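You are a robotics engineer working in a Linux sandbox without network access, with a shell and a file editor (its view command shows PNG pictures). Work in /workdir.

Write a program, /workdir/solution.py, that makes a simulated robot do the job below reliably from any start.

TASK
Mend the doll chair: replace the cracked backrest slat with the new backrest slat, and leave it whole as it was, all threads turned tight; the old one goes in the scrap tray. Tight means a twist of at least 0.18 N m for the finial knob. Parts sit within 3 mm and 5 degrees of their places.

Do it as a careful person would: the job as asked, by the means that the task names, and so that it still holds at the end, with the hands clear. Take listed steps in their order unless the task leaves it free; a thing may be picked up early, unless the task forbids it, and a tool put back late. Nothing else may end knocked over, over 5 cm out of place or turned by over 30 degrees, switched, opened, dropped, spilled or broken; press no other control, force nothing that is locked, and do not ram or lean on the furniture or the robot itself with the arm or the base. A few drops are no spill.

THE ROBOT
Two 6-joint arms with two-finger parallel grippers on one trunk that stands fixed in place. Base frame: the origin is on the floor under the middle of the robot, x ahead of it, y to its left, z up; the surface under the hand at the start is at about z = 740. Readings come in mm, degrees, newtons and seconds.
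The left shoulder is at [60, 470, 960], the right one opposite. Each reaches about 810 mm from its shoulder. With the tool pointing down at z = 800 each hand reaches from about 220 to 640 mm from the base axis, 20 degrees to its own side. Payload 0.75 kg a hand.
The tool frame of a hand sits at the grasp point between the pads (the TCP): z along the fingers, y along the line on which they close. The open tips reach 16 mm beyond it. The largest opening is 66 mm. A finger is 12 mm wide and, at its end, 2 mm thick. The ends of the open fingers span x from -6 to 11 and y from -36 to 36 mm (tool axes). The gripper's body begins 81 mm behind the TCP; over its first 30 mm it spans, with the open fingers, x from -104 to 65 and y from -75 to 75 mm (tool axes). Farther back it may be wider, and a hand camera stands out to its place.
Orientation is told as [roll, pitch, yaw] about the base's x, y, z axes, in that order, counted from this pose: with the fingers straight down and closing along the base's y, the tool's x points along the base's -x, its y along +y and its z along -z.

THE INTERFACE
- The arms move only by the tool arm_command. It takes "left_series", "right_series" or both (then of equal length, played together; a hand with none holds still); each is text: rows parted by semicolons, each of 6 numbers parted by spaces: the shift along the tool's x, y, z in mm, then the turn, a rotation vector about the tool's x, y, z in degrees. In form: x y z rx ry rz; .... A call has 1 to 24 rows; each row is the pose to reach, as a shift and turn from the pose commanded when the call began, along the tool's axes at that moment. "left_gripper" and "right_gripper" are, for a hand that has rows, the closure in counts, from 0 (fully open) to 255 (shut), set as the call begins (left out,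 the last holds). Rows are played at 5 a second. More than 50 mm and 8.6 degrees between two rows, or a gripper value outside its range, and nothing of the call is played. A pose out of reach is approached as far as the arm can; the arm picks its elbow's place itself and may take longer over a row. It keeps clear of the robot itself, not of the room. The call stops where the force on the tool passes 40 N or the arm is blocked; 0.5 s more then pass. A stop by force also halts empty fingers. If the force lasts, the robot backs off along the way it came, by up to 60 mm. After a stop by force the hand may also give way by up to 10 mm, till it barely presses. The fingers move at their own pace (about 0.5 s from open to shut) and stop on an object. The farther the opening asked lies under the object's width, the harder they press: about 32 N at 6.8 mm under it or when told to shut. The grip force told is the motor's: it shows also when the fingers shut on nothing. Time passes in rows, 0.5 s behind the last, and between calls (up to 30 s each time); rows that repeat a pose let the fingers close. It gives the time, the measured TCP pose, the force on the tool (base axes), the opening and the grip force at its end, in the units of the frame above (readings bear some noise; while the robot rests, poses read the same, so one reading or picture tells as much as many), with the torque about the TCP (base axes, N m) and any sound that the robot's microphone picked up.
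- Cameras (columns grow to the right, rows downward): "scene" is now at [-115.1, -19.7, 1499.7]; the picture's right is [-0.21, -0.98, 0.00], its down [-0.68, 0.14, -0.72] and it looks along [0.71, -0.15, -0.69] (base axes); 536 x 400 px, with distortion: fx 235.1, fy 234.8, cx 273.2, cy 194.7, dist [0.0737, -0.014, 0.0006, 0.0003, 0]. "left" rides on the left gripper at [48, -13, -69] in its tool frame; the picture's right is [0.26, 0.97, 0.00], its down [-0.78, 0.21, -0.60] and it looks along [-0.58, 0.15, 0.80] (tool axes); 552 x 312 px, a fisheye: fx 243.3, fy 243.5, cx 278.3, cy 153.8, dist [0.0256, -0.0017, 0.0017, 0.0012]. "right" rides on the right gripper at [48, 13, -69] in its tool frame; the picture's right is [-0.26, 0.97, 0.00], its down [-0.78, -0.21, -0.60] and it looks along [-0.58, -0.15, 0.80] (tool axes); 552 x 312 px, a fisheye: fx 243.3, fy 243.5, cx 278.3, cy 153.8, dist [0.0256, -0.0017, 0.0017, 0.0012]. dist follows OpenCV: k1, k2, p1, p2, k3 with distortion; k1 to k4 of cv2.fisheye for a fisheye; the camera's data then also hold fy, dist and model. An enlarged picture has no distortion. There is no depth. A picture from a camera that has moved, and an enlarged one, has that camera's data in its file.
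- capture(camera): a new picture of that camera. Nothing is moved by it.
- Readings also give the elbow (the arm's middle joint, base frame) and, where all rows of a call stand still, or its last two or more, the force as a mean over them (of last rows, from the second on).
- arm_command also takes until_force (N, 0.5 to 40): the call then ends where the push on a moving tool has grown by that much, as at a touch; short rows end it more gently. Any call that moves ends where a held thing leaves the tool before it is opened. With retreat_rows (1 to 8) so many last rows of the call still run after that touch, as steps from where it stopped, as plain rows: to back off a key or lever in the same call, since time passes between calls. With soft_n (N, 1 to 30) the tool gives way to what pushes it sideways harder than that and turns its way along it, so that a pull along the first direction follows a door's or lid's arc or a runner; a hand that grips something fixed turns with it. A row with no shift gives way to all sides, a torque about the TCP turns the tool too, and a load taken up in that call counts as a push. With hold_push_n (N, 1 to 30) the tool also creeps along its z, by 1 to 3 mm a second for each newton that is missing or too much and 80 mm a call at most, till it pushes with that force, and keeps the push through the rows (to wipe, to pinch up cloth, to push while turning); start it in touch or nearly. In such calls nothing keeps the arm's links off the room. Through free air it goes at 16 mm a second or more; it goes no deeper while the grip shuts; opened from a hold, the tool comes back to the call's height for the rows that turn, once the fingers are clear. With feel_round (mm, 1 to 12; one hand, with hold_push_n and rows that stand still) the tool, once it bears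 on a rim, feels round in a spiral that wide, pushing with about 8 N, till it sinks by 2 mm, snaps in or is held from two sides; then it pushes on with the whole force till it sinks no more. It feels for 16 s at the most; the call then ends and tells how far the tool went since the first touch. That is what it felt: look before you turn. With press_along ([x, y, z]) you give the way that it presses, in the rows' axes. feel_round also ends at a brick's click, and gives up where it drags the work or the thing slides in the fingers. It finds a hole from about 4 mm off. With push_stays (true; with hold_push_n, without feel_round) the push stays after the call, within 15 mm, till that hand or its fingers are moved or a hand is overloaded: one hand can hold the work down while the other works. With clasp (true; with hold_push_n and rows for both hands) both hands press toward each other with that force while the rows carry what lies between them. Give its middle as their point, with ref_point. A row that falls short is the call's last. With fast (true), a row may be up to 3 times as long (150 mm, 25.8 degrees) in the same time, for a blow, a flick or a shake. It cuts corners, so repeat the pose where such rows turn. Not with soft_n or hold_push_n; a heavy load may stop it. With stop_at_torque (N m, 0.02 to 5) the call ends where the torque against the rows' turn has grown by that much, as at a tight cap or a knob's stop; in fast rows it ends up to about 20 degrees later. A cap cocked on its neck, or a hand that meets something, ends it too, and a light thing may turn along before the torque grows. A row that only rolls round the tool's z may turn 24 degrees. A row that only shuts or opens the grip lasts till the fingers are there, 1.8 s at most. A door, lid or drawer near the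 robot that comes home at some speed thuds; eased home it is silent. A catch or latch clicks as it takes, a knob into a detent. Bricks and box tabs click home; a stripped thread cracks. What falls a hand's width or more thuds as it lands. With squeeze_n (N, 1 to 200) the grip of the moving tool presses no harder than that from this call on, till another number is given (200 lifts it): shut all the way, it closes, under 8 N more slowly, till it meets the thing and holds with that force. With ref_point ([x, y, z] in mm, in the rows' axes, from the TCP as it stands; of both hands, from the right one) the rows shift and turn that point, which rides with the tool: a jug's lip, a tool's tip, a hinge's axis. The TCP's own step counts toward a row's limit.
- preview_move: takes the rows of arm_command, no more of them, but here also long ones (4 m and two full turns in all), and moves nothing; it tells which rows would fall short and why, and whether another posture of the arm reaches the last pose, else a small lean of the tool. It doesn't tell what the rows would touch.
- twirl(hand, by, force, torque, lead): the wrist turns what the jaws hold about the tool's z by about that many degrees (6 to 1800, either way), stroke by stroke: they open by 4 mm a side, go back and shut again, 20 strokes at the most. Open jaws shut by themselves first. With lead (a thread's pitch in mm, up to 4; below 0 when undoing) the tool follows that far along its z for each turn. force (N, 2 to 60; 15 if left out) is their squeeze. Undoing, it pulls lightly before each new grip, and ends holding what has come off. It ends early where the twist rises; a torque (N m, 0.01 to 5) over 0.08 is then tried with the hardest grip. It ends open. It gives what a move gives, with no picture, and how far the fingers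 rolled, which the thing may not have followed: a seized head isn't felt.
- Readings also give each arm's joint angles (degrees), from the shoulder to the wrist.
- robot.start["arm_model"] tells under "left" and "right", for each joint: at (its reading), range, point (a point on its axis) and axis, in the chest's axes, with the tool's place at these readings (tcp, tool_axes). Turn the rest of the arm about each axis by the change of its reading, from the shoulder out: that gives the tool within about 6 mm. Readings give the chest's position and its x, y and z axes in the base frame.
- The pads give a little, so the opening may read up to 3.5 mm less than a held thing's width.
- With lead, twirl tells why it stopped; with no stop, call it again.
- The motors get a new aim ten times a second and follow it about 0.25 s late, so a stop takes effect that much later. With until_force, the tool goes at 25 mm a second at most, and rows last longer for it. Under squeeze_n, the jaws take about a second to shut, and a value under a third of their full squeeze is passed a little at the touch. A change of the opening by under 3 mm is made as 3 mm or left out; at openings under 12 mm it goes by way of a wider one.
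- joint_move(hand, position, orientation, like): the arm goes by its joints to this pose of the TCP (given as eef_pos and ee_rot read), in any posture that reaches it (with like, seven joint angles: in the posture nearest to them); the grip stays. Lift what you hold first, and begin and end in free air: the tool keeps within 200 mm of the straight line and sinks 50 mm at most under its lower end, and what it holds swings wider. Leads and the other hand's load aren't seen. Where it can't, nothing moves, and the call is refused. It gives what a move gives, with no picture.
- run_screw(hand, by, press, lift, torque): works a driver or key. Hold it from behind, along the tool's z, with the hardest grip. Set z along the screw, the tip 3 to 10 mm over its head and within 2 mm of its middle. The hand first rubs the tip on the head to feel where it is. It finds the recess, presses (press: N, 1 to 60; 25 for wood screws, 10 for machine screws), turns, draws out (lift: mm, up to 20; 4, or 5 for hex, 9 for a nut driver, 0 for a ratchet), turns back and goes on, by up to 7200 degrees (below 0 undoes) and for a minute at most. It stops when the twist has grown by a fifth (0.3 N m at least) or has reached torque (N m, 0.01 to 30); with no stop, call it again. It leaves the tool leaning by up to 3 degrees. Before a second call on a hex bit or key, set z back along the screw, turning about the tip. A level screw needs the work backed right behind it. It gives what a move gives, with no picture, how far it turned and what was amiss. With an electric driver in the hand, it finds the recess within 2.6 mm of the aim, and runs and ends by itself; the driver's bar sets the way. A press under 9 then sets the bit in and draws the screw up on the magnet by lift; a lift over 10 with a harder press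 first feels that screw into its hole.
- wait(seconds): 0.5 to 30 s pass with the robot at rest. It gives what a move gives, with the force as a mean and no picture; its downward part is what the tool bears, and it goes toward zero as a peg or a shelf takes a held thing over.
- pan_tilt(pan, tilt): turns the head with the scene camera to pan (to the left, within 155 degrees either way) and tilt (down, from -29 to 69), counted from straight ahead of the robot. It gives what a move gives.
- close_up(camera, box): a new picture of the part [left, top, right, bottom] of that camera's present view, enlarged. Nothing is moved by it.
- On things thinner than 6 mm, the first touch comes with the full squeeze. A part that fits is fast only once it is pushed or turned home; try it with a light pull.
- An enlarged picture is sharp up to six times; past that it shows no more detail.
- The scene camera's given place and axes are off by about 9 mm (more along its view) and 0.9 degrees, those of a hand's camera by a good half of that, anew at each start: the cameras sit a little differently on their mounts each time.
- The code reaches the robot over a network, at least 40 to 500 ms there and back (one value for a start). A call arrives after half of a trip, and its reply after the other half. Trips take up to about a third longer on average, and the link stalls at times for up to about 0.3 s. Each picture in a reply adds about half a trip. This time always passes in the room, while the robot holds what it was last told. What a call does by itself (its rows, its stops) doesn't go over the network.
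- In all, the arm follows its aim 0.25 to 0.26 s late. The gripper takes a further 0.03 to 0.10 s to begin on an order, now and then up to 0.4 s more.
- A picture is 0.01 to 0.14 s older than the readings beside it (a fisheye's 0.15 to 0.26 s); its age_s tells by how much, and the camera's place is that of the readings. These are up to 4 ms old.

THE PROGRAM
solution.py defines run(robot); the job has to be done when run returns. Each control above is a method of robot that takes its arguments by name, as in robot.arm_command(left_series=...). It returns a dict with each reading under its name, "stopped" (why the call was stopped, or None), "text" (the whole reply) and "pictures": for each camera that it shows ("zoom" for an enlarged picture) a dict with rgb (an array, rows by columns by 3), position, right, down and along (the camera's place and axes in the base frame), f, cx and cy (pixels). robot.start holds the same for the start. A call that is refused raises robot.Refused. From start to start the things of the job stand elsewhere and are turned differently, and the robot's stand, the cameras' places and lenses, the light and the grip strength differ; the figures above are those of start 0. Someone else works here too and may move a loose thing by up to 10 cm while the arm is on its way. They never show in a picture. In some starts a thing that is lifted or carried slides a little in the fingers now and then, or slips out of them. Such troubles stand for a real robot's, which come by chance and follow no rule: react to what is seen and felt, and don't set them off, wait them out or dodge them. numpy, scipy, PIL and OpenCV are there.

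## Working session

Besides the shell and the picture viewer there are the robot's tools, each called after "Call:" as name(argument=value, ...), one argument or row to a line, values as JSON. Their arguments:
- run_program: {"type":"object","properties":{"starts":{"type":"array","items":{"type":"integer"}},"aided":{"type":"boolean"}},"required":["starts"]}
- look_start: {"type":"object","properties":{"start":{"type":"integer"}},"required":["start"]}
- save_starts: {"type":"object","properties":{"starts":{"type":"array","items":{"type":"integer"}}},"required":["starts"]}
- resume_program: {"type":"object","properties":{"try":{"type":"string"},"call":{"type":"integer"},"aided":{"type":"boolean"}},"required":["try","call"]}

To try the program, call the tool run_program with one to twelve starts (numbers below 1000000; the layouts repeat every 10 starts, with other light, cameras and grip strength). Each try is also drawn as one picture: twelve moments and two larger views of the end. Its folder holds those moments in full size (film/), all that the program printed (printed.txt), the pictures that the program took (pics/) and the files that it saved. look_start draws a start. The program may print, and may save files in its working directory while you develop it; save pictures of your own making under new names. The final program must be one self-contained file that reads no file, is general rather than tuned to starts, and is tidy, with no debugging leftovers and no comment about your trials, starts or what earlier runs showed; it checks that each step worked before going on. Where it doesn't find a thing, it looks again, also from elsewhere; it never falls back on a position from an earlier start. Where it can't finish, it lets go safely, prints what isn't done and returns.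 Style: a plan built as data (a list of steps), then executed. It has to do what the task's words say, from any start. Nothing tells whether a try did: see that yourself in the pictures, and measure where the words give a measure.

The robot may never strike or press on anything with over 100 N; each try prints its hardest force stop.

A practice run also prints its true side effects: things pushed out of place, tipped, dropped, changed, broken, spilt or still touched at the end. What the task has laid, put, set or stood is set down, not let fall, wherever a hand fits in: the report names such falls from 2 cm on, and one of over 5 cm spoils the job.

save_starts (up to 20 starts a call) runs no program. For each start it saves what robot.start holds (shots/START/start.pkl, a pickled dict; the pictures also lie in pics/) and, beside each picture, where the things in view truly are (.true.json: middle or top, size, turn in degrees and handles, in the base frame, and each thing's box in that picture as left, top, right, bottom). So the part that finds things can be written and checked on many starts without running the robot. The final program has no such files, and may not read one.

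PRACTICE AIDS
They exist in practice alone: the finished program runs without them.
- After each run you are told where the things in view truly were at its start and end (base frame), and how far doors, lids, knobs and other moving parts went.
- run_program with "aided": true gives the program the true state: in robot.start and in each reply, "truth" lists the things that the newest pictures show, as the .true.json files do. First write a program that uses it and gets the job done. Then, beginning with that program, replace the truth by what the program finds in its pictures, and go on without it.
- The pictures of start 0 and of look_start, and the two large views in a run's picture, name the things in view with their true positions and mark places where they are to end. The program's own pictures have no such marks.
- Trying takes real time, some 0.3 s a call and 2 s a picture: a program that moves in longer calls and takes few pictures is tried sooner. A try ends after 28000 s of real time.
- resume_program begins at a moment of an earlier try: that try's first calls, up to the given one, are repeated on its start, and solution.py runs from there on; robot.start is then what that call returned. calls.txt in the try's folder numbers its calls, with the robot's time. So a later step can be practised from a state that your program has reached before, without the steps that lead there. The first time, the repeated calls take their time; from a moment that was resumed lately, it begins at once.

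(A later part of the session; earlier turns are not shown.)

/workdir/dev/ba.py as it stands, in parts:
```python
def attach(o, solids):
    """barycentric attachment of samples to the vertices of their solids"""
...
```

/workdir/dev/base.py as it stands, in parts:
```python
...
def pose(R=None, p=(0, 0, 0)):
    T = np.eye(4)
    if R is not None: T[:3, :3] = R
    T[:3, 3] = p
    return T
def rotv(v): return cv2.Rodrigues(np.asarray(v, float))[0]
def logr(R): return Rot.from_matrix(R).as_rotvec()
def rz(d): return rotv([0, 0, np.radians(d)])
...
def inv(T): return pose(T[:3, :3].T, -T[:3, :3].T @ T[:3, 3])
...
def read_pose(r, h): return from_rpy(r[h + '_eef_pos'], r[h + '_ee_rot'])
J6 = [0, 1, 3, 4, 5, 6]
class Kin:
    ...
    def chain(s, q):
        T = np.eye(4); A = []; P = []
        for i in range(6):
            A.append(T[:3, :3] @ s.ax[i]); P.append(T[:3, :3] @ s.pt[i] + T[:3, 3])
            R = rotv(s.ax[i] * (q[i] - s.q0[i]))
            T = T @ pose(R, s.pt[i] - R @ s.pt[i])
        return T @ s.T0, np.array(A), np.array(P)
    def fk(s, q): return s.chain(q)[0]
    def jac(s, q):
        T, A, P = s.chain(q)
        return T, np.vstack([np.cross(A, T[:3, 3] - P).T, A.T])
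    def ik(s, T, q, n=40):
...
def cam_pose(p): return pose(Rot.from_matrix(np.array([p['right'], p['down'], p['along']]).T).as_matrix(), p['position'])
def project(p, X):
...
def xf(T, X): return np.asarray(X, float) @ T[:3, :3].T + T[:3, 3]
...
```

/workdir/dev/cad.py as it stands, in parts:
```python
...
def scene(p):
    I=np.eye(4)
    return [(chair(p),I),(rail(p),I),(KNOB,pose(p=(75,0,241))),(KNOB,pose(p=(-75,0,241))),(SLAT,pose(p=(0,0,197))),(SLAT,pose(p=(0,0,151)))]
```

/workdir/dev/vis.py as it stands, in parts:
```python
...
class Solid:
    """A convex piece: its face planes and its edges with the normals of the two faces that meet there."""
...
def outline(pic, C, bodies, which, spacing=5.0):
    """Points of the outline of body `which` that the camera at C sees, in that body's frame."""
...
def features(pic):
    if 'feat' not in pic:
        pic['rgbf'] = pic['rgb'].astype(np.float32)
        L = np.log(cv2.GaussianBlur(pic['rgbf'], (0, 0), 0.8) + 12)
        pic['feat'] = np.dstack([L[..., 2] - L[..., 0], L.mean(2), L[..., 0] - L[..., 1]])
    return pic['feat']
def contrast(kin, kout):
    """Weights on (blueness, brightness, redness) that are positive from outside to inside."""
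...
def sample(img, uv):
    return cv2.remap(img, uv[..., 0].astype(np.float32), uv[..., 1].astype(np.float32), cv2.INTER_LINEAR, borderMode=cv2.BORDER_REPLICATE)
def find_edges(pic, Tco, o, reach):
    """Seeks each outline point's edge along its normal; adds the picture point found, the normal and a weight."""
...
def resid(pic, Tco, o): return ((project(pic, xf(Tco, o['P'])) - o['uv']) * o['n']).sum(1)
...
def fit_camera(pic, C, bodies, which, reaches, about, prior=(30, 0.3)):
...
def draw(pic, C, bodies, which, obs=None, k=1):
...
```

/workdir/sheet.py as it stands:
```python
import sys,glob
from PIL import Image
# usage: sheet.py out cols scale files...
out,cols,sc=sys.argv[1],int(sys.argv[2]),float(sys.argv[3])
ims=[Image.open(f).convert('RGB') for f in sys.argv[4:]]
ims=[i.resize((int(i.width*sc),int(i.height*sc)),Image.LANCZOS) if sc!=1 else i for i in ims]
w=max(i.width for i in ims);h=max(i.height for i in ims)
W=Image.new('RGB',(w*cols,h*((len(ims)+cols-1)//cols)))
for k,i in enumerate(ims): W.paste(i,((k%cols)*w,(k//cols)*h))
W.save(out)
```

Call:
run_program(
  starts=[0,1,2,3,4,5],
  aided=true,
)

```text
start 0: the program ran to its end; ended at 119 s after 62 calls; force stops 0; side effects: none; picture: runs/006_start0/film.png
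truly, at the start (base frame, mm): doll chair middle [397.0, -81.0, 864.0], turned -111.0 degrees; backrest slat middle [297.0, -301.0, 763.0], turned -79.0 degrees; backrest slat middle [457.0, -104.0, 937.0], turned -111.0 degrees; crest rail middle [457.0, -104.0, 977.0], turned -111.0 degrees; finial knob middle [483.0, -33.0, 998.0], turned -111.0 degrees; finial knob middle [430.0, -174.0, 998.0], turned -111.0 degrees; cracked backrest slat middle [457.0, -104.0, 891.0], turned -111.0 degrees; doll scrap top [522.0, -321.0, 744.0], turned -97.0 degrees
truly, at the end (base frame, mm): doll chair middle [397.0, -81.0, 864.0], turned -111.0 degrees; backrest slat middle [297.0, -301.0, 763.0], turned -79.0 degrees; backrest slat middle [457.0, -104.0, 937.0], turned -111.0 degrees; crest rail middle [457.0, -104.0, 977.0], turned -111.0 degrees; finial knob middle [483.0, -33.0, 998.0], turned -111.0 degrees; finial knob middle [430.0, -174.0, 998.0], turned -111.0 degrees; cracked backrest slat middle [457.0, -104.0, 891.0], turned -111.0 degrees; doll scrap top [522.0, -321.0, 744.0], turned -97.0 degrees; short spacer middle [322.0, 302.0, 750.0], turned 0.0 degrees; long spacer middle [348.0, 373.0, 750.0], turned -180.0 degrees; long spacer middle [346.0, 444.0, 750.0], turned 1.0 degrees; short spacer middle [414.0, 301.0, 750.0], turned 2.0 degrees; long spacer middle [484.0, 372.0, 750.0], turned -1.0 degrees; scrap tray middle [522.0, -321.0, 755.0], turned -97.0 degrees; short spacer middle [506.0, 302.0, 750.0], turned -1.0 degrees; long spacer middle [482.0, 443.0, 750.0], turned 179.0 degrees

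start 1: the program ran to its end; ended at 103 s after 62 calls; force stops 0; side effects: none; picture: runs/006_start1/film.png
truly, at the start (base frame, mm): doll chair middle [382.0, -89.0, 864.0], turned -58.0 degrees; backrest slat middle [338.0, -323.0, 763.0], turned -64.0 degrees; backrest slat middle [437.0, -56.0, 937.0], turned -58.0 degrees; crest rail middle [437.0, -56.0, 977.0], turned -58.0 degrees; finial knob middle [397.0, 8.0, 998.0], turned -58.0 degrees; finial knob middle [476.0, -120.0, 998.0], turned -58.0 degrees; cracked backrest slat middle [437.0, -56.0, 891.0], turned -58.0 degrees; doll scrap top [503.0, -326.0, 744.0], turned -82.0 degrees; short spacer middle [322.0, 302.0, 750.0], turned 0.0 degrees
truly, at the end (base frame, mm): doll chair middle [382.0, -89.0, 864.0], turned -58.0 degrees; backrest slat middle [338.0, -323.0, 763.0], turned -64.0 degrees; backrest slat middle [437.0, -56.0, 937.0], turned -58.0 degrees; crest rail middle [437.0, -56.0, 977.0], turned -58.0 degrees; finial knob middle [397.0, 8.0, 998.0], turned -58.0 degrees; finial knob middle [476.0, -120.0, 998.0], turned -58.0 degrees; cracked backrest slat middle [437.0, -56.0, 891.0], turned -58.0 degrees; doll scrap top [503.0, -326.0, 744.0], turned -82.0 degrees; short spacer middle [322.0, 302.0, 750.0], turned 0.0 degrees; long spacer middle [348.0, 373.0, 750.0], turned -180.0 degrees; short spacer middle [414.0, 301.0, 750.0], turned 2.0 degrees; long spacer middle [346.0, 444.0, 750.0], turned 1.0 degrees; long spacer middle [484.0, 372.0, 750.0], turned -1.0 degrees; scrap tray middle [503.0, -326.0, 755.0], turned -82.0 degrees; short spacer middle [506.0, 302.0, 750.0], turned -1.0 degrees; long spacer middle [482.0, 443.0, 750.0],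 turned 179.0 degrees

start 2: the program ran to its end; ended at 115 s after 62 calls; force stops 0; side effects: none; picture: runs/006_start2/film.png
truly, at the start (base frame, mm): doll chair middle [387.0, -103.0, 864.0], turned -80.0 degrees; backrest slat middle [318.0, -327.0, 763.0], turned -103.0 degrees; backrest slat middle [450.0, -92.0, 937.0], turned -80.0 degrees; crest rail middle [450.0, -92.0, 977.0], turned -80.0 degrees; finial knob middle [437.0, -18.0, 998.0], turned -80.0 degrees; finial knob middle [463.0, -166.0, 998.0], turned -80.0 degrees; cracked backrest slat middle [450.0, -92.0, 891.0], turned -80.0 degrees; doll scrap top [478.0, -355.0, 744.0], turned -55.0 degrees; long spacer middle [346.0, 444.0, 750.0], turned 1.0 degrees; long spacer middle [482.0, 443.0, 750.0], turned 179.0 degrees; long spacer middle [348.0, 373.0, 750.0], turned -180.0 degrees; long spacer middle [484.0, 372.0, 750.0], turned -1.0 degrees; short spacer middle [414.0, 301.0, 750.0], turned 2.0 degrees; short spacer middle [322.0, 302.0, 750.0], turned 0.0 degrees; seat slat middle [382.0, 666.0, 750.0], turned -90.0 degrees; short spacer middle [594.0, 443.0, 750.0], turned 0.0 degrees
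truly, at the end (base frame, mm): doll chair middle [387.0, -103.0, 864.0], turned -80.0 degrees; backrest slat middle [318.0, -327.0, 763.0], turned -103.0 degrees; backrest slat middle [450.0, -92.0, 937.0], turned -80.0 degrees; crest rail middle [450.0, -92.0, 977.0], turned -80.0 degrees; finial knob middle [437.0, -18.0, 998.0], turned -80.0 degrees; finial knob middle [463.0, -166.0, 998.0], turned -80.0 degrees; cracked backrest slat middle [450.0, -92.0, 891.0], turned -80.0 degrees; doll scrap top [478.0, -355.0, 744.0], turned -55.0 degrees; short spacer middle [322.0, 302.0, 750.0], turned 0.0 degrees; long spacer middle [348.0, 373.0, 750.0], turned -180.0 degrees; short spacer middle [414.0, 301.0, 750.0], turned 2.0 degrees; long spacer middle [346.0, 444.0, 750.0], turned 1.0 degrees; long spacer middle [484.0, 372.0, 750.0], turned -1.0 degrees; scrap tray middle [478.0, -355.0, 755.0], turned -55.0 degrees; short spacer middle [506.0, 302.0, 750.0], turned -1.0 degrees; long spacer middle [482.0, 443.0, 750.0], turned 179.0 degrees

start 3: the program ran to its end; ended at 88 s after 62 calls; force stops 0; side effects: none; picture: runs/006_start3/film.png
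truly, at the start (base frame, mm): doll chair middle [361.0, -61.0, 864.0], turned -87.0 degrees; backrest slat middle [361.0, -267.0, 763.0], turned -56.0 degrees; backrest slat middle [425.0, -58.0, 937.0], turned -87.0 degrees; crest rail middle [425.0, -58.0, 977.0], turned -87.0 degrees; finial knob middle [421.0, 16.0, 998.0], turned -87.0 degrees; finial knob middle [428.0, -133.0, 998.0], turned -87.0 degrees; cracked backrest slat middle [425.0, -58.0, 891.0], turned -87.0 degrees; doll scrap top [537.0, -359.0, 744.0], turned -124.0 degrees; long spacer middle [346.0, 444.0, 750.0], turned 1.0 degrees; long spacer middle [348.0, 373.0, 750.0], turned -180.0 degrees; short spacer middle [322.0, 302.0, 750.0], turned 0.0 degrees; long spacer middle [482.0, 443.0, 750.0], turned 179.0 degrees
truly, at the end (base frame, mm): doll chair middle [361.0, -61.0, 864.0], turned -87.0 degrees; backrest slat middle [361.0, -267.0, 763.0], turned -56.0 degrees; backrest slat middle [425.0, -58.0, 937.0], turned -87.0 degrees; crest rail middle [425.0, -58.0, 977.0], turned -87.0 degrees; finial knob middle [421.0, 16.0, 998.0], turned -87.0 degrees; finial knob middle [428.0, -133.0, 998.0], turned -87.0 degrees; cracked backrest slat middle [425.0, -58.0, 891.0], turned -87.0 degrees; doll scrap top [537.0, -359.0, 744.0], turned -124.0 degrees; short spacer middle [322.0, 302.0, 750.0], turned 0.0 degrees; long spacer middle [348.0, 373.0, 750.0], turned -180.0 degrees; short spacer middle [414.0, 301.0, 750.0], turned 2.0 degrees; long spacer middle [346.0, 444.0, 750.0], turned 1.0 degrees; long spacer middle [484.0, 372.0, 750.0], turned -1.0 degrees; short spacer middle [506.0, 302.0, 750.0], turned -1.0 degrees; long spacer middle [482.0, 443.0, 750.0], turned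 179.0 degrees; scrap tray middle [537.0, -359.0, 755.0], turned -124.0 degrees

start 4: the program ran to its end; ended at 125 s after 62 calls; force stops 0; side effects: none; picture: runs/006_start4/film.png
truly, at the start (base frame, mm): doll chair middle [387.0, -49.0, 864.0], turned -115.0 degrees; backrest slat middle [341.0, -322.0, 763.0], turned -59.0 degrees; backrest slat middle [445.0, -76.0, 937.0], turned -115.0 degrees; crest rail middle [445.0, -76.0, 977.0], turned -115.0 degrees; finial knob middle [477.0, -8.0, 998.0], turned -115.0 degrees; finial knob middle [413.0, -144.0, 998.0], turned -115.0 degrees; cracked backrest slat middle [445.0, -76.0, 891.0], turned -115.0 degrees; doll scrap top [508.0, -354.0, 744.0], turned -99.0 degrees; long spacer middle [346.0, 444.0, 750.0], turned 1.0 degrees; long spacer middle [348.0, 373.0, 750.0], turned -180.0 degrees; short spacer middle [322.0, 302.0, 750.0], turned 0.0 degrees; long spacer middle [482.0, 443.0, 750.0], turned 179.0 degrees
truly, at the end (base frame, mm): doll chair middle [387.0, -49.0, 864.0], turned -115.0 degrees; backrest slat middle [341.0, -322.0, 763.0], turned -59.0 degrees; backrest slat middle [445.0, -76.0, 937.0], turned -115.0 degrees; crest rail middle [445.0, -76.0, 977.0], turned -115.0 degrees; finial knob middle [477.0, -8.0, 998.0], turned -115.0 degrees; finial knob middle [413.0, -144.0, 998.0], turned -115.0 degrees; cracked backrest slat middle [445.0, -76.0, 891.0], turned -115.0 degrees; doll scrap top [508.0, -354.0, 744.0], turned -99.0 degrees; short spacer middle [322.0, 302.0, 750.0], turned 0.0 degrees; long spacer middle [348.0, 373.0, 750.0], turned -180.0 degrees; short spacer middle [414.0, 301.0, 750.0], turned 2.0 degrees; long spacer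 middle [346.0, 444.0, 750.0], turned 1.0 degrees; scrap tray middle [508.0, -354.0, 755.0], turned -99.0 degrees; long spacer middle [484.0, 372.0, 750.0], turned -1.0 degrees; short spacer middle [506.0, 302.0, 750.0], turned -1.0 degrees; long spacer middle [482.0, 443.0, 750.0], turned 179.0 degrees

start 5: the program ran to its end; ended at 94 s after 62 calls; force stops 0; side effects: none; picture: runs/006_start5/film.png
truly, at the start (base frame, mm): doll chair middle [420.0, -95.0, 864.0], turned -89.0 degrees; backrest slat middle [308.0, -325.0, 763.0], turned -85.0 degrees; backrest slat middle [484.0, -94.0, 937.0], turned -89.0 degrees; crest rail middle [484.0, -94.0, 977.0], turned -89.0 degrees; finial knob middle [482.0, -19.0, 998.0], turned -89.0 degrees; finial knob middle [485.0, -169.0, 998.0], turned -89.0 degrees; cracked backrest slat middle [484.0, -94.0, 891.0], turned -89.0 degrees; doll scrap top [530.0, -344.0, 744.0], turned -107.0 degrees; scrap tray middle [530.0, -344.0, 755.0], turned -107.0 degrees
truly, at the end (base frame, mm): doll chair middle [420.0, -95.0, 864.0], turned -89.0 degrees; backrest slat middle [308.0, -325.0, 763.0], turned -85.0 degrees; backrest slat middle [484.0, -94.0, 937.0], turned -89.0 degrees; crest rail middle [484.0, -94.0, 977.0], turned -89.0 degrees; finial knob middle [482.0, -19.0, 998.0], turned -89.0 degrees; finial knob middle [485.0, -169.0, 998.0], turned -89.0 degrees; cracked backrest slat middle [484.0, -94.0, 891.0], turned -89.0 degrees; doll scrap top [530.0, -344.0, 744.0], turned -107.0 degrees; short spacer middle [322.0, 302.0, 750.0], turned 0.0 degrees; long spacer middle [348.0, 373.0, 750.0], turned -180.0 degrees; short spacer middle [414.0, 301.0, 750.0], turned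 2.0 degrees; long spacer middle [346.0, 444.0, 750.0], turned 1.0 degrees; long spacer middle [484.0, 372.0, 750.0], turned -1.0 degrees; scrap tray middle [530.0, -344.0, 755.0], turned -107.0 degrees; short spacer middle [506.0, 302.0, 750.0], turned -1.0 degrees; long spacer middle [482.0, 443.0, 750.0], turned 179.0 degrees
```

```bash
cd /workdir; cat >> dev/vis.py <<'EOF'
def gather(pic, C, bodies, which, spacing):
    """Picture points, normals and contrast weights of the outline of several bodies."""
    U = []; N = []; Wt = []
    for k in which:
        o = outline(pic, C, bodies, k, spacing)
        if o is None or not len(o['P']): continue
        Tco = inv(C) @ bodies[k][1]
        uv = project(pic, xf(Tco, o['P']))
        t = project(pic, xf(Tco, o['P'] + 0.5 * o['T'])) - uv; t /= np.linalg.norm(t, axis=1)[:, None] + 1e-9
        n = np.c_[t[:, 1], -t[:, 0]]
        n *= np.sign(((project(pic, xf(Tco, o['P'] + 0.5 * o['M'])) - uv) * n).sum(1))[:, None]
        U.append(uv); N.append(n); Wt.append(contrast(o['kin'], o['kout']))
    return np.vstack(U), np.vstack(N), np.vstack(Wt)
def swing_camera(pic, C, bodies, which, span, rolls, cells=12):
    """Turns the camera so that the outline lies best on the picture's edges, within span degrees."""
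    uv, n, wt = gather(pic, C, bodies, which, 9.0)
    cell = np.radians(span) * pic['f'] / cells
    feat = cv2.GaussianBlur(features(pic), (0, 0), cell * 0.5)
    g = np.arange(-cells, cells + 1) * cell; shifts = np.array([(a, b) for a in g for b in g])
    mid = uv.mean(0); best = (-1e9,)
    for roll in rolls:
        R = rz(roll)[:2, :2]; u = (uv - mid) @ R.T + mid; m = n @ R.T * max(1.5, cell)
        d = sample(feat, (u - m)[None] + shifts[:, None]) - sample(feat, (u + m)[None] + shifts[:, None])
        sc = np.clip((d * wt).sum(2), -0.1, 0.3).mean(1); k = np.argmax(sc)
        if sc[k] > best[0]: best = (sc[k], u + shifts[k])
    a, b = rays(pic, uv), rays(pic, best[1])
    return C @ pose(Rot.align_vectors(a, b)[0].as_matrix()), best[0]
def rays(pic, uv):
    uv = np.asarray(uv, float).reshape(-1, 2); f = np.array([pic['f'], pic.get('fy', pic['f'])])
    d = (uv - [pic['cx'], pic['cy']]) / f
    if pic.get('model') == 'fisheye':
        td = np.linalg.norm(d, axis=1) + 1e-9; t = td.copy(); k = pic['dist']
        for _ in range(8): t = td / (1 + t * t * (k[0] + t * t * (k[1] + t * t * (k[2] + t * t * k[3]))))
        return np.c_[d / td[:, None] * np.sin(t)[:, None], np.cos(t)]
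    if pic.get('model') == 'radial':
        for _ in range(12): d = d + 0.8 * (uv - project(pic, np.c_[d, np.ones(len(d))])) / f
    d = np.c_[d, np.ones(len(d))]
    return d / np.linalg.norm(d, axis=1)[:, None]
EOF
cat > dev/a4.py <<'EOF'
for f in ('base','vis','cad','ba'): exec(open('dev/%s.py'%f).read())
from PIL import Image
B=scene(PAR); out={}
for st in range(6):
    d=pickle.load(open('runs/006_start%d/shots.pkl'%st,'rb')); res=[]
    for s in d['shots']:
        p=s['zoom']; C0=inv(d['C'])@cam_pose(p)
        C,sc=swing_camera(p,C0,B,[0,1],7,(-4,-2,0,2,4))
        C,g,rms,obs=fit_camera(p,C,B,[0,1],[14,10,7,5,3,3],np.array([0,-40,150.]))
        D=inv(C0)@C
        res.append(dict(C=C,g=g,rms=rms,read=s['read'],cam=cam_pose(p),D=np.r_[D[:3,3],np.degrees(logr(D[:3,:3]))]))
    A=np.array([r['D'] for r in res]); g=np.array([r['g'] for r in res])
    print(st,'good',np.sort(g)[[0,1,2,13]],'mean',A.mean(0),'sd',A.std(0))
    out[st]=dict(res=res,W=d['C'],start=d['start'])
    Image.fromarray(np.hstack([f['zoom']['rgb'][130:430] for f in d['fing'][:3]])).save('pics/f%d.png'%st)
    print([f['op'] for f in d['fing']],d['fing'][0]['zoom']['f'])
pickle.dump(out,open('dev/calib.pkl','wb'))
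EOF
time python3 dev/a4.py; python3 sheet.py pics/a.png 1 0.8 pics/f0.png pics/f1.png pics/f2.png pics/f3.png
```

```text
0 good [0.59 0.69 0.71 0.86] mean [ 3.82  5.8   7.82 -0.2  -0.15  1.35] sd [1.05 3.51 1.28 0.95 0.35 0.38]
[66.0, 45.0, 30.0, 14.1] 543.0
1 good [0.74 0.76 0.78 0.84] mean [ 5.84  4.22 -4.32 -1.02  1.25 -0.14] sd [4.15 3.89 5.48 1.39 1.99 1.59]
[65.9, 44.9, 30.0, 14.0] 543.0
2 good [0.65 0.71 0.76 0.86] mean [-0.56 -2.39 -3.49 -1.27  0.71 -4.6 ] sd [2.06 6.17 2.78 3.05 1.99 1.86]
[66.0, 44.9, 29.9, 13.9] 543.0
3 good [0.58 0.7  0.72 0.87] mean [-2.57 -0.85  1.71 -0.45  0.44 -4.05] sd [2.71 2.83 2.23 3.31 1.38 1.59]
[66.0, 45.0, 30.1, 13.9] 543.0
4 good [0.7  0.72 0.75 0.88] mean [-1.99 -4.62  5.48 -0.78  1.38 -0.99] sd [0.62 1.05 0.52 0.82 0.31 0.34]
[66.0, 45.0, 30.0, 14.0] 543.0
5 good [0.43 0.62 0.67 0.86] mean [-6.31  6.09 -7.33  1.46 -0.22  3.04] sd [2.16 7.18 4.88 2.13 2.04 1.87]
[65.9, 45.0, 29.9, 14.0] 543.0
real	0m16.077s
user	0m16.062s
sys	0m0.256s
```

View /workdir/pics/a.png

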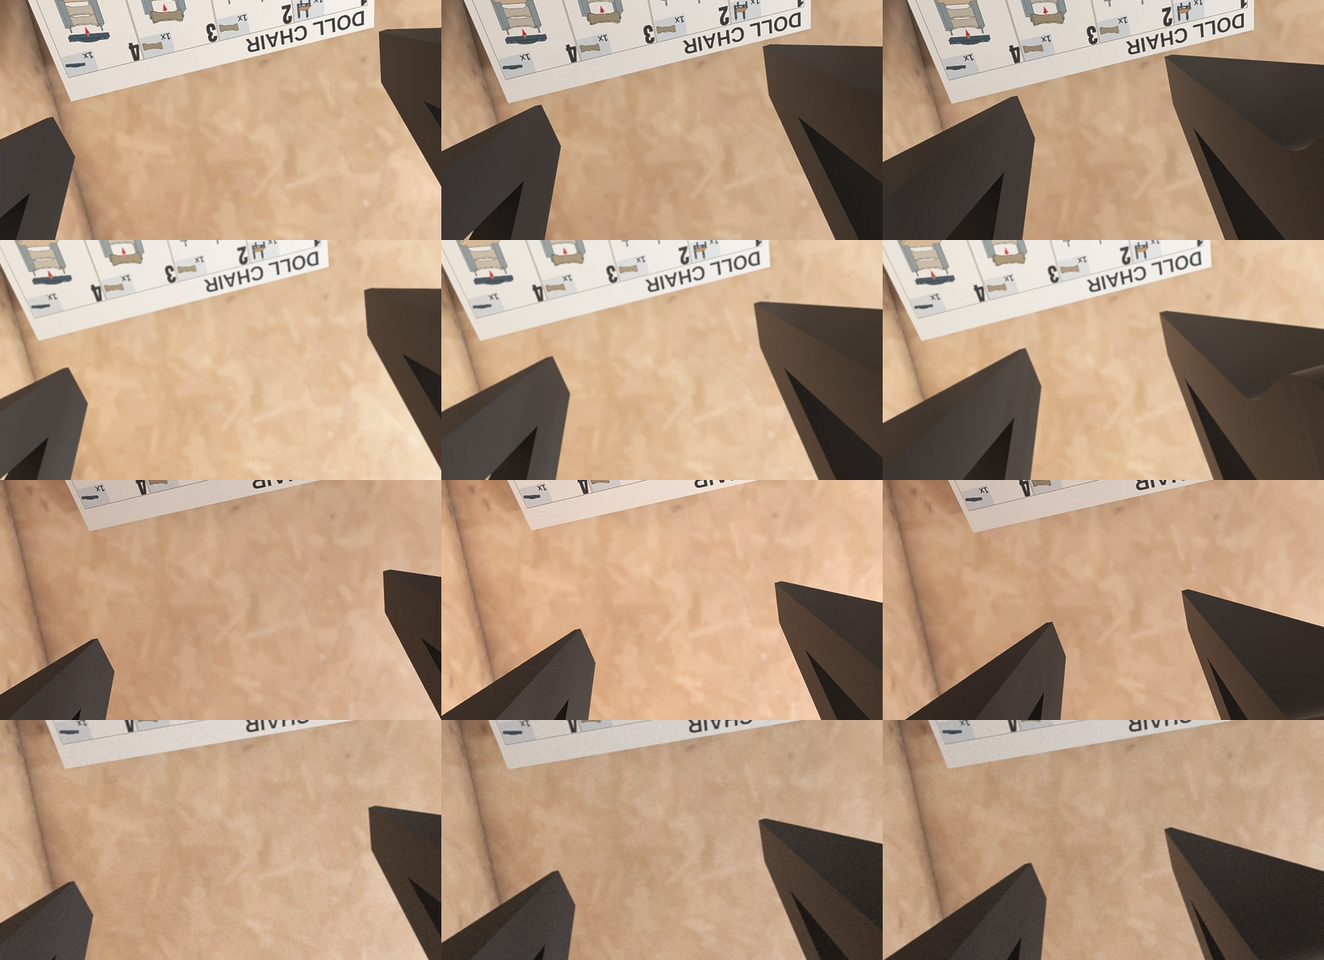

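```bash
cd /workdir; cat > dev/a5.py <<'EOF'
for f in ('base',): exec(open('dev/%s.py'%f).read())
from scipy.optimize import least_squares
out=pickle.load(open('dev/calib.pkl','rb'))
def se3(v): return pose(rotv(np.radians(v[3:])),v[:3])
for st,d in out.items():
    k=Kin(d['start'],'right'); res=d['res']
    Ms=[inv(read_pose(r['read'],'right'))@r['cam'] for r in res]
    M=pose(Rot.from_matrix([m[:3,:3] for m in Ms]).mean().as_matrix(),np.mean([m[:3,3] for m in Ms],0))
    Q=np.array([k.ik(r['cam']@inv(M),np.radians(np.array(r['read']['right_joint angles'])[J6]))[0] for r in res])
    dq=np.sign(np.diff(np.vstack([Q[:1],Q]),axis=0))
    G=[]
    for q in Q:
        T,A,P=k.chain(q); 
        cs=[(P[1]+P[2])/2,(P[2]+P[4])/2,P[4]+0.4*(T[:3,3]-P[4])]; ms=[0.8,0.9,0.8]
        tau=np.zeros(6)
        for j in range(6):
            for c,m,first in zip(cs,ms,(1,2,5)):
                if j<=first: tau[j]+=A[j]@np.cross(c-P[j],[0,0,-9.81*m])/1000
        G.append(tau)
    G=np.array(G)
    def f(x,mode):
        W=d['W']@se3([x[0],x[1],0,0,0,x[2]]); X=M@se3(x[3:9]); e=[]
        for r,q,g,s in zip(res,Q,G,dq):
            qq=q+np.radians(x[9:15])
            if mode>=1: qq=qq+np.radians(x[15:21]*g)
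            if mode>=2: qq=qq+np.radians(x[21:27]*s)
            T=k.fk(qq); D=inv(T)@W@r['C']@inv(X)
            e.append(np.r_[D[:3,3],np.degrees(logr(D[:3,:3]))*4])
        return np.r_[np.ravel(e),x[:3]*[1,1,1],x[3:9]*[.05,.05,.05,.5,.5,.5],x[9:]*.02]
    print('start',st,'mount',M[:3,3])
    for mode in (0,1,2):
        s=least_squares(f,np.zeros(27),args=(mode,),loss='soft_l1')
        e=s.fun[:6*len(res)].reshape(-1,6)/[1,1,1,4,4,4]
        print(' ',mode,'rms',e.std(0),'X',s.x[3:9],'dq',s.x[9:15],s.x[15:21] if mode else '',s.x[21:] if mode>1 else '')
EOF
python3 dev/a5.py
```

```text
start 0 mount [ 47.85  12.73 -68.79]
  0 rms [2.64 1.25 0.85 0.25 0.4  0.14] X [ 1.75  4.98  8.32 -0.2   0.54 -0.52] dq [-0.37 -0.2   0.15  1.12 -0.59  1.15]  
  1 rms [2.63 1.28 0.83 0.24 0.4  0.14] X [ 1.71  4.95  8.3  -0.19  0.53 -0.51] dq [-0.37 -0.29  0.59  1.12 -0.63  1.15] [ 0.    0.01 -0.1  -0.07  0.18 -0.15] 
  2 rms [2.63 1.27 0.83 0.25 0.4  0.14] X [ 1.71  4.94  8.31 -0.19  0.53 -0.51] dq [-0.37 -0.31  0.61  1.12 -0.63  1.15] [-0.    0.01 -0.11 -0.04  0.24 -0.11] [-0.   -0.01 -0.    0.01  0.01 -0.02]
start 1 mount [ 48.05  12.75 -68.85]
  0 rms [0.36 0.5  0.54 0.05 0.1  0.07] X [ 2.86  5.1   1.43  0.66  0.   -0.03] dq [ 0.91  0.28 -0.96 -0.55 -2.73  0.12]  
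  1 rms [0.36 0.43 0.53 0.05 0.07 0.07] X [ 2.93  5.12  1.37  0.62 -0.   -0.02] dq [ 0.89  0.51  0.14 -0.54 -2.75  0.08] [ 0.   -0.03 -0.3   0.37  0.29  1.37] 
  2 rms [0.33 0.44 0.51 0.05 0.08 0.07] X [ 2.94  5.11  1.42  0.62  0.   -0.02] dq [ 0.9   0.43  0.35 -0.54 -2.75  0.08] [ 0.   -0.03 -0.35  0.33  0.3   1.25] [ 0.01 -0.02 -0.01 -0.01 -0.01  0.01]
start 2 mount [ 47.95  12.85 -68.9 ]
  0 rms [0.46 0.37 0.63 0.06 0.12 0.05] X [-2.07 -2.14 -3.44  0.29 -0.43 -0.31] dq [ 2.21  0.28 -0.4  -4.73 -0.81 -2.57]  
  1 rms [0.46 0.37 0.57 0.06 0.12 0.04] X [-2.14 -2.38 -3.02  0.28 -0.41 -0.3 ] dq [ 2.24  0.03 -1.61 -4.76 -0.71 -2.57] [-0.    0.03  0.32  0.36 -0.12  0.23] 
  2 rms [0.44 0.36 0.57 0.06 0.12 0.04] X [-2.18 -2.33 -3.21  0.28 -0.42 -0.29] dq [ 2.23  0.06 -1.45 -4.76 -0.74 -2.58] [ 0.    0.03  0.28  0.34 -0.07  0.17] [-0.03 -0.    0.   -0.01  0.01 -0.  ]
start 3 mount [ 47.79  12.82 -68.77]
  0 rms [0.71 0.49 0.49 0.13 0.17 0.06] X [ 1.27 -2.99  0.35  0.03  0.22  0.23] dq [ 1.53  0.3  -0.46 -4.7   1.4  -1.95]  
  1 rms [0.73 0.5  0.48 0.12 0.15 0.07] X [ 1.2  -3.25  0.74  0.01  0.23  0.24] dq [ 1.54  0.14 -0.94 -4.72  1.46 -1.97] [0.   0.02 0.12 0.4  0.28 2.96] 
  2 rms [0.71 0.49 0.48 0.12 0.15 0.07] X [ 1.19 -3.21  0.52  0.01  0.23  0.24] dq [ 1.54  0.15 -0.77 -4.72  1.42 -1.98] [-0.    0.02  0.08  0.38  0.37  2.87] [-0.03 -0.03 -0.03 -0.01  0.   -0.03]
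start 4 mount [ 48.07  12.81 -68.91]
  0 rms [0.63 0.44 0.39 0.09 0.13 0.07] X [-0.73 -4.28  5.34 -0.67 -0.06 -0.17] dq [-0.34 -0.24  0.41  1.05 -0.68 -1.86]  
  1 rms [0.62 0.43 0.39 0.08 0.14 0.07] X [-0.7  -4.2   5.22 -0.65 -0.07 -0.17] dq [-0.34 -0.17  0.41  1.06 -0.7  -1.85] [-0.   -0.01 -0.01 -0.17 -0.06 -0.68] 
  2 rms [0.53 0.43 0.38 0.08 0.13 0.07] X [-0.72 -4.26  4.99 -0.66 -0.09 -0.16] dq [-0.33 -0.1   0.15  1.07 -0.71 -1.87] [ 0.   -0.01  0.06 -0.3  -0.06 -0.5 ] [-0.05 -0.01 -0.03 -0.04 -0.01 -0.06]
start 5 mount [ 47.85  12.85 -68.73]
  0 rms [2.39 1.26 3.95 0.24 0.21 0.11] X [-3.16  2.38 -6.26 -0.34  0.55 -0.1 ] dq [-1.89 -0.17 -0.38  3.79  2.47  1.82]  
  1 rms [2.38 1.26 3.95 0.24 0.21 0.11] X [-3.15  2.49 -6.39 -0.33  0.54 -0.1 ] dq [-1.9  -0.11 -0.12  3.8   2.43  1.81] [ 0.   -0.01 -0.07 -0.21  0.04 -1.69] 
  2 rms [2.36 1.21 3.95 0.24 0.21 0.12] X [-3.15  2.56 -6.61 -0.33  0.55 -0.12] dq [-1.9  -0.09 -0.25  3.8   2.39  1.85] [-0.   -0.   -0.03 -0.28  0.02 -1.53] [-0.04 -0.03 -0.03 -0.03 -0.   -0.04]
```

```bash
cd /workdir; cat > dev/a6.py <<'EOF'
for f in ('base','vis','cad','ba'): exec(open('dev/%s.py'%f).read())
from scipy.optimize import least_squares
from PIL import Image
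out=pickle.load(open('dev/calib.pkl','rb'))
def se3(v): return pose(rotv(np.radians(v[3:])),v[:3])
cal={}
for st,d in out.items():
    k=Kin(d['start'],'right'); res=d['res']
    Ms=[inv(read_pose(r['read'],'right'))@r['cam'] for r in res]
    M=pose(Rot.from_matrix([m[:3,:3] for m in Ms]).mean().as_matrix(),np.mean([m[:3,3] for m in Ms],0))
    Q=np.array([k.ik(r['cam']@inv(M),np.radians(np.array(r['read']['right_joint angles'])[J6]))[0] for r in res])
    def f(x):
        W=d['W']@se3([x[0],x[1],0,0,0,x[2]]); X=M@se3(x[3:9]); e=[]
        for r,q in zip(res,Q):
            T=k.fk(q+np.radians(x[9:15])); D=inv(T)@W@r['C']@inv(X)
            e.append(np.r_[D[:3,3],np.degrees(logr(D[:3,:3]))*4])
        return np.r_[np.ravel(e),x[:3]*[1,1,1],x[3:9]*[.05,.05,.05,.5,.5,.5],x[9:]*.02]
    s=least_squares(f,np.zeros(15),loss='cauchy')
    e=s.fun[:6*len(res)].reshape(-1,6)
    n=np.linalg.norm(e,axis=1)
    print(st,'median',np.median(n).round(2),[(i,round(n[i],1),round(res[i]['g'],2)) for i in np.argsort(-n)[:3]])
    cal[st]=M@se3(s.x[3:9])
FP=dict(ze=16,xa=-6,xb=6,g=0,t=2,xa2=-6,xb2=16,t2=18,g2=0,ox=0)
def finger(p,op):
    S=[]
    for s in(-1,1):
        y=op/2+p['g']; y2=op/2+p['g2']; z2=p['ze']-30
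        S.append(Solid([(p['xa'],s*y,p['ze']),(p['xb'],s*y,p['ze']),(p['xa'],s*(y+p['t']),p['ze']),(p['xb'],s*(y+p['t']),p['ze']),
                  (p['xa2'],s*y2,z2),(p['xb2'],s*y2,z2),(p['xa2'],s*(y2+p['t2']),z2),(p['xb2'],s*(y2+p['t2']),z2)],DARK))
    return S
# corners by contour polygon
pts={}
for st in out:
    d=pickle.load(open('runs/006_start%d/shots.pkl'%st,'rb'))
    for f in d['fing'][:3]:
        p=f['zoom']; g=p['rgb'][...,0].astype(np.float32); g=cv2.resize(cv2.GaussianBlur(g,(0,0),.6),None,fx=4,fy=4,interpolation=cv2.INTER_CUBIC)
        m=(g<(np.percentile(g,70)+55)/2).astype(np.uint8)
        cs=sorted(cv2.findContours(m,cv2.RETR_EXTERNAL,cv2.CHAIN_APPROX_NONE)[0],key=cv2.contourArea)[-2:]
        for c in cs:
            P=(cv2.approxPolyDP(c,5,True)[:,0]+.5)/4-.5
            P=P[(P>3).all(1)&(P<548).all(1)]
            if not len(P): continue
            side=1 if c[:,0,0].mean()/4>276 else -1
            C=cal[st]; r=rays(p,P)@C[:3,:3].T
            X=C[:3,3]+r*((side*f['op']/2-C[1,3])/r[:,1])[:,None]
            if st in(0,1,2): print(st,f['op'],side,[tuple(x[[0,2]].round(1).tolist()) for x in X])
pickle.dump(cal,open('dev/cal.pkl','wb'))
EOF
python3 dev/a6.py 2>&1 | sed 's/np.float64//g;s/np.int64//g'
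```

```text
0 median 0.68 [((17), (18.6), (0.59)), ((7), (1.3), (0.81)), ((20), (0.9), (0.73))]
1 median 0.87 [((4), (1.7), (0.83)), ((5), (1.6), (0.79)), ((0), (1.4), (0.89))]
2 median 0.93 [((14), (2.0), (0.83)), ((10), (2.0), (0.65)), ((7), (1.4), (0.85))]
3 median 1.0 [((24), (3.6), (0.7)), ((9), (3.0), (0.58)), ((21), (1.5), (0.93))]
4 median 0.69 [((3), (3.6), (0.7)), ((24), (1.8), (0.84)), ((20), (1.5), (0.92))]
5 median 0.73 [((25), (21.8), (0.43)), ((5), (13.6), (0.62)), ((9), (1.7), (0.67))]
0 66.0 1 [(9.6, 14.6), (9.1, 15.3), (-0.5, 15.3), (11.6, 9.2)]
0 66.0 -1 [(8.2, 17.1), (9.2, 14.7), (-4.6, 5.0), (-3.0, 13.7), (-1.9, 17.2)]
0 45.0 1 [(10.0, 13.2), (-0.1, 13.9), (13.9, 2.7)]
0 45.0 -1 [(8.2, 17.2), (9.4, 14.1), (14.1, -1.9), (8.1, -21.7), (-8.5, -15.5), (-8.7, -14.0), (-7.5, -10.8), (-2.0, 17.1)]
0 30.0 -1 [(8.1, 17.6), (9.7, 13.4), (10.1, -27.6), (-2.1, 17.3)]
0 30.0 1 [(13.0, 5.0), (2.8, 7.7), (20.7, -16.0)]
1 65.9 1 [(10.1, 13.6), (0.3, 14.4), (12.1, 8.7)]
1 65.9 -1 [(7.7, 18.6), (9.1, 14.9), (6.3, -16.7), (-2.6, 18.6)]
1 44.9 -1 [(7.5, 19.1), (9.2, 15.0), (8.1, -22.2), (-2.7, 19.0)]
1 44.9 1 [(12.5, 7.3), (11.0, 10.3), (2.2, 10.2), (18.8, -10.0)]
1 30.0 -1 [(7.4, 19.5), (9.6, 13.7), (10.2, -28.5), (-3.0, 19.3)]
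1 30.0 1 [(26.4, -29.1), (19.3, -24.1), (34.1, -49.0)]
2 66.0 1 [(9.5, 15.1), (8.3, 16.2), (-1.1, 16.5), (12.5, 8.9)]
2 66.0 -1 [(8.1, 17.7), (9.7, 14.6), (9.2, -23.7), (-1.9, 17.3)]
2 44.9 1 [(10.7, 12.9), (9.5, 14.7), (-0.4, 14.8), (14.7, 4.8)]
2 44.9 -1 [(8.0, 17.9), (10.3, 13.2), (12.5, -33.0), (-2.0, 17.5)]
2 29.9 1 [(14.0, 6.3), (2.1, 11.4), (26.0, -18.1)]
2 29.9 -1 [(8.0, 17.9), (11.1, 11.4), (-2.1, 17.4)]
```

```bash
cd /workdir; cat > dev/a7.py <<'EOF'
for f in ('base','vis','cad','ba'): exec(open('dev/%s.py'%f).read())
from scipy.optimize import least_squares
from PIL import Image
cal=pickle.load(open('dev/cal.pkl','rb'))
FP=dict(ze=17.5,xa=-2,xb=8,g=0,t=1.5,xa2=-7,xb2=15,t2=12,g2=0,xbo=8,xbo2=15)
def finger(p,op):
    S=[]
    for s in(-1,1):
        y=op/2+p['g']; y2=op/2+p['g2']; z2=p['ze']-20
        S.append(Solid([(p['xa'],s*y,p['ze']),(p['xb'],s*y,p['ze']),(p['xa'],s*(y+p['t']),p['ze']),(p['xb'],s*(y+p['t']),p['ze']),
                  (p['xa2'],s*y2,z2),(p['xb2'],s*y2,z2),(p['xa2'],s*(y2+p['t2']),z2),(p['xb2'],s*(y2+p['t2']),z2)],DARK))
    return S
V=[]
for st in cal:
    d=pickle.load(open('runs/006_start%d/shots.pkl'%st,'rb'))
    for f in d['fing']: V.append((st,f['op'],f['zoom']))
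free=['ze','xa','xb','g','t','xa2','xb2','t2','g2']
x=np.r_[[FP[k] for k in free],np.zeros(36)].astype(float); x0=x.copy()
def cam(x,st):
    v=x[len(free)+6*st:][:6]
    return pose(rz(v[5]))@cal[st]@pose(rotv(np.radians([v[3],v[4],0])),v[:3])
for reach in (20,14,10,6,4,3,3):
    p=dict(FP,**dict(zip(free,x))); obs=[]
    for st,op,pic in V:
        S=finger(p,op); o=outline(pic,cam(x,st),[(S,np.eye(4))],0,3.0)
        keep=o['P'][:,2]>p['ze']-17
        o={k:v[keep] for k,v in o.items()}
        o=find_edges(pic,inv(cam(x,st)),o,reach); obs.append((o,attach(o,S)))
    class Sx: pass
    def f(x):
        p=dict(FP,**dict(zip(free,x))); r=[]; Ss={}
        for (st,op,pic),(o,att) in zip(V,obs):
            S=finger(p,op); A=np.array([s.pts for s in S]); u=np.array(att[2])[:,None]
            P=A[o['solid'],att[0]]*(1-u)+A[o['solid'],att[1]]*u
            r.append(resid(pic,inv(cam(x,st)),dict(o,P=P))*o['w'])
        return np.r_[np.concatenate(r),(x-x0)[:len(free)]*.1,(x[len(free):].reshape(6,6)/[.4,.4,.4,.08,.08,.5]).ravel()]
    s=least_squares(f,x,loss='cauchy',f_scale=max(.5,reach/6),max_nfev=5); x=s.x
print(dict(zip(free,x.round(2).tolist())),np.median(np.abs(s.fun))); print(x[len(free):].reshape(6,6))
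p=dict(FP,**dict(zip(free,x)))
for i,(st,op,pic) in enumerate(V[:8]): Image.fromarray(draw(pic,cam(x,st),[(finger(p,op),np.eye(4))],[0])[130:430]).save('pics/f%d.png'%i)
EOF
time python3 dev/a7.py;  python3 sheet.py pics/a.png 2 1.2 pics/f0.png pics/f1.png pics/f6.png pics/f7.png
```

```text
{'ze': 16.93, 'xa': -0.93, 'xb': 9.1, 'g': -0.09, 't': 1.58, 'xa2': -8.35, 'xb2': 12.42, 't2': 9.85, 'g2': 1.91} 0.2467446999008345
[[-0.23  0.01  0.31  0.31 -0.12  0.29]
 [-0.23  0.1  -0.55  0.08 -0.37  0.26]
 [-0.26 -0.25 -0.28  0.03 -0.06 -0.05]
 [-0.54 -0.37 -0.74  0.08 -0.09  0.43]
 [-0.44 -0.59  1.03  0.28 -0.16  0.37]
 [-0.37 -0.16 -0.    0.1  -0.32  0.19]]
real	0m10.199s
user	0m11.144s
sys	0m0.300s
```

View /workdir/pics/a.png

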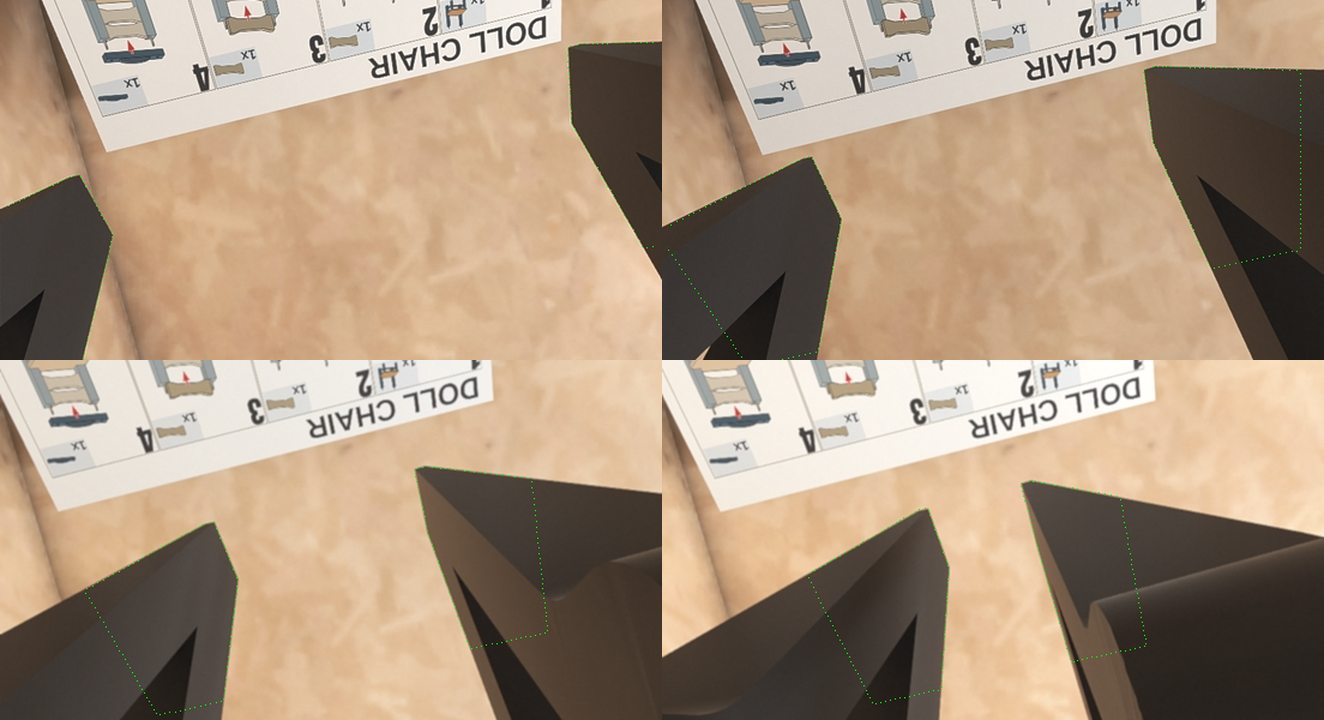

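```bash
cd /workdir; cat > dev/a8.py <<'EOF'
for f in ('base',): exec(open('dev/%s.py'%f).read())
out=pickle.load(open('dev/calib.pkl','rb'))
for st,d in out.items():
    k=Kin(d['start'],'right'); E=[];S=[];prev=None;Ws=[];Qs=[]
    for r in d['res']:
        e=r['read']; q=np.radians(np.array(e['right_joint angles'])[J6])
        qm=k.ik(read_pose(e,'right'),q)[0]; qc=k.ik(e['cmd'],q)[0]
        if prev is not None:
            A=prev; T=e['cmd']; w=logr(T[:3,:3]@A[:3,:3].T)
            qb=k.ik(pose(rotv(w*.85)@A[:3,:3],A[:3,3]+.85*(T[:3,3]-A[:3,3])),q)[0]
            S.append(np.degrees(qc-qb)); E.append(np.degrees(qc-qm))
            Ws.append(k.jac(q)[1].T@np.r_[np.array(e['right_ft_force'])/1000,e['right_torque']])
        prev=e['cmd']
    E=np.array(E);S=np.array(S);Ws=np.array(Ws)
    o=[]
    for j in range(6):
        m=np.abs(S[:,j])>.5
        A=np.c_[np.ones(m.sum()),np.sign(S[m,j])]; c=np.linalg.lstsq(A,E[m,j],rcond=None)[0]
        kp=np.polyfit(np.radians(E[:,j]),-Ws[:,j],1)
        o.append('%5.2f %4.2f (%.2f) k%3.0f c%5.2f'%(c[0],c[1],np.std(E[m,j]-A@c),kp[0],np.degrees(-kp[1]/kp[0])))
    print(st,' | '.join(o))
    if st==1:
        for e,s in list(zip(E,S))[:12]: print('   ',e,s)
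EOF
python3 dev/a8.py
```

```text
0  0.00 0.10 (0.14) k  9 c-0.33 | -0.21 0.30 (0.41) k -6 c-3.18 |  0.07 0.15 (0.59) k 17 c 1.90 |  0.10 0.00 (0.22) k  2 c 0.35 | -0.28 0.11 (0.38) k 22 c 0.94 |  0.04 0.35 (0.18) k  5 c-0.02
1 -0.01 0.15 (0.14) k 38 c-0.17 | -0.36 0.34 (0.34) k-24 c-0.87 |  0.12 0.25 (0.55) k 54 c 0.52 |  0.05 0.04 (0.23) k  3 c-0.25 | -0.24 0.06 (0.32) k  6 c 2.82 |  0.03 0.29 (0.17) k  4 c 0.11
    [-0.3   0.13 -0.24  0.13 -0.17 -0.3 ] [-1.47  5.63 -8.23 -0.1   7.52 -2.02]
    [-0.18 -0.73  0.42  0.33 -0.13 -0.29] [-0.96 -0.04  1.03  1.07 -1.75 -2.92]
    [ 0.21  0.14 -0.38  0.02 -0.23 -0.49] [ 0.37  1.96 -2.32 -1.54 -0.54 -5.81]
    [-0.02  0.07 -0.46  0.33 -0.05  0.5 ] [ 2.94  4.79 -8.31 -0.39  6.02 19.81]
    [-0.05  0.07 -0.47 -0.17 -0.14 -0.32] [ -7.81   4.75  -5.93   7.     7.29 -27.27]
    [ 0.25  0.31 -0.7  -0.08  0.15  0.1 ] [ 1.51  2.74 -5.14 -1.38  5.68  5.23]
    [ 0.18 -0.96  1.95 -0.05 -1.12  0.34] [ 2.65  5.83 -9.76 -1.65  3.   17.17]
    [-0.22 -0.94  0.59  0.09 -0.32 -0.12] [ -2.76  -3.55   3.79   1.98   0.4  -17.63]
    [ 0.51 -0.26  0.12 -0.45 -0.06  0.8 ] [ 0.63 -3.01  3.19 -0.61 -2.27  5.04]
    [-0.2   0.22 -0.49 -0.31  0.07 -0.24] [ -1.15   4.44  -6.33  -2.68   4.79 -11.94]
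    [-0.04  0.16 -0.75  0.47  0.13 -0.  ] [  6.     8.9  -13.04  -4.07   6.84  24.88]
    [-0.01 -0.65  0.31  0.03 -0.3  -0.11] [-4.49 -3.26  3.95  0.51 -1.17 -9.22]
2 -0.00 0.14 (0.16) k 23 c-0.04 | -0.21 0.38 (0.27) k-20 c-0.95 | -0.09 0.37 (0.30) k105 c 0.09 |  0.01 0.03 (0.23) k -9 c-0.02 | -0.16 0.08 (0.27) k 35 c 0.52 | -0.01 0.24 (0.19) k  6 c 0.02
3 -0.12 0.17 (0.15) k 22 c-0.30 | -0.32 0.44 (0.35) k-21 c-0.69 |  0.04 0.25 (0.46) k 65 c 0.23 |  0.12 0.09 (0.22) k -8 c 0.23 | -0.22 -0.01 (0.20) k-25 c-0.75 | -0.07 0.29 (0.21) k  4 c-0.09
4 -0.04 0.24 (0.17) k 31 c-0.14 | -0.37 0.32 (0.48) k -8 c-3.07 |  0.22 0.21 (0.87) k 24 c 1.08 |  0.11 0.12 (0.29) k -3 c-0.48 | -0.26 0.00 (0.44) k 17 c 0.55 | -0.05 0.31 (0.26) k  3 c 0.09
5 -0.10 0.16 (0.18) k 11 c-0.88 | -0.50 0.39 (0.39) k  1 c12.91 |  0.26 0.17 (0.52) k 29 c 1.21 |  0.19 0.11 (0.21) k -5 c 0.48 | -0.30 0.06 (0.28) k 27 c 0.44 | -0.06 0.36 (0.16) k  5 c-0.08
```

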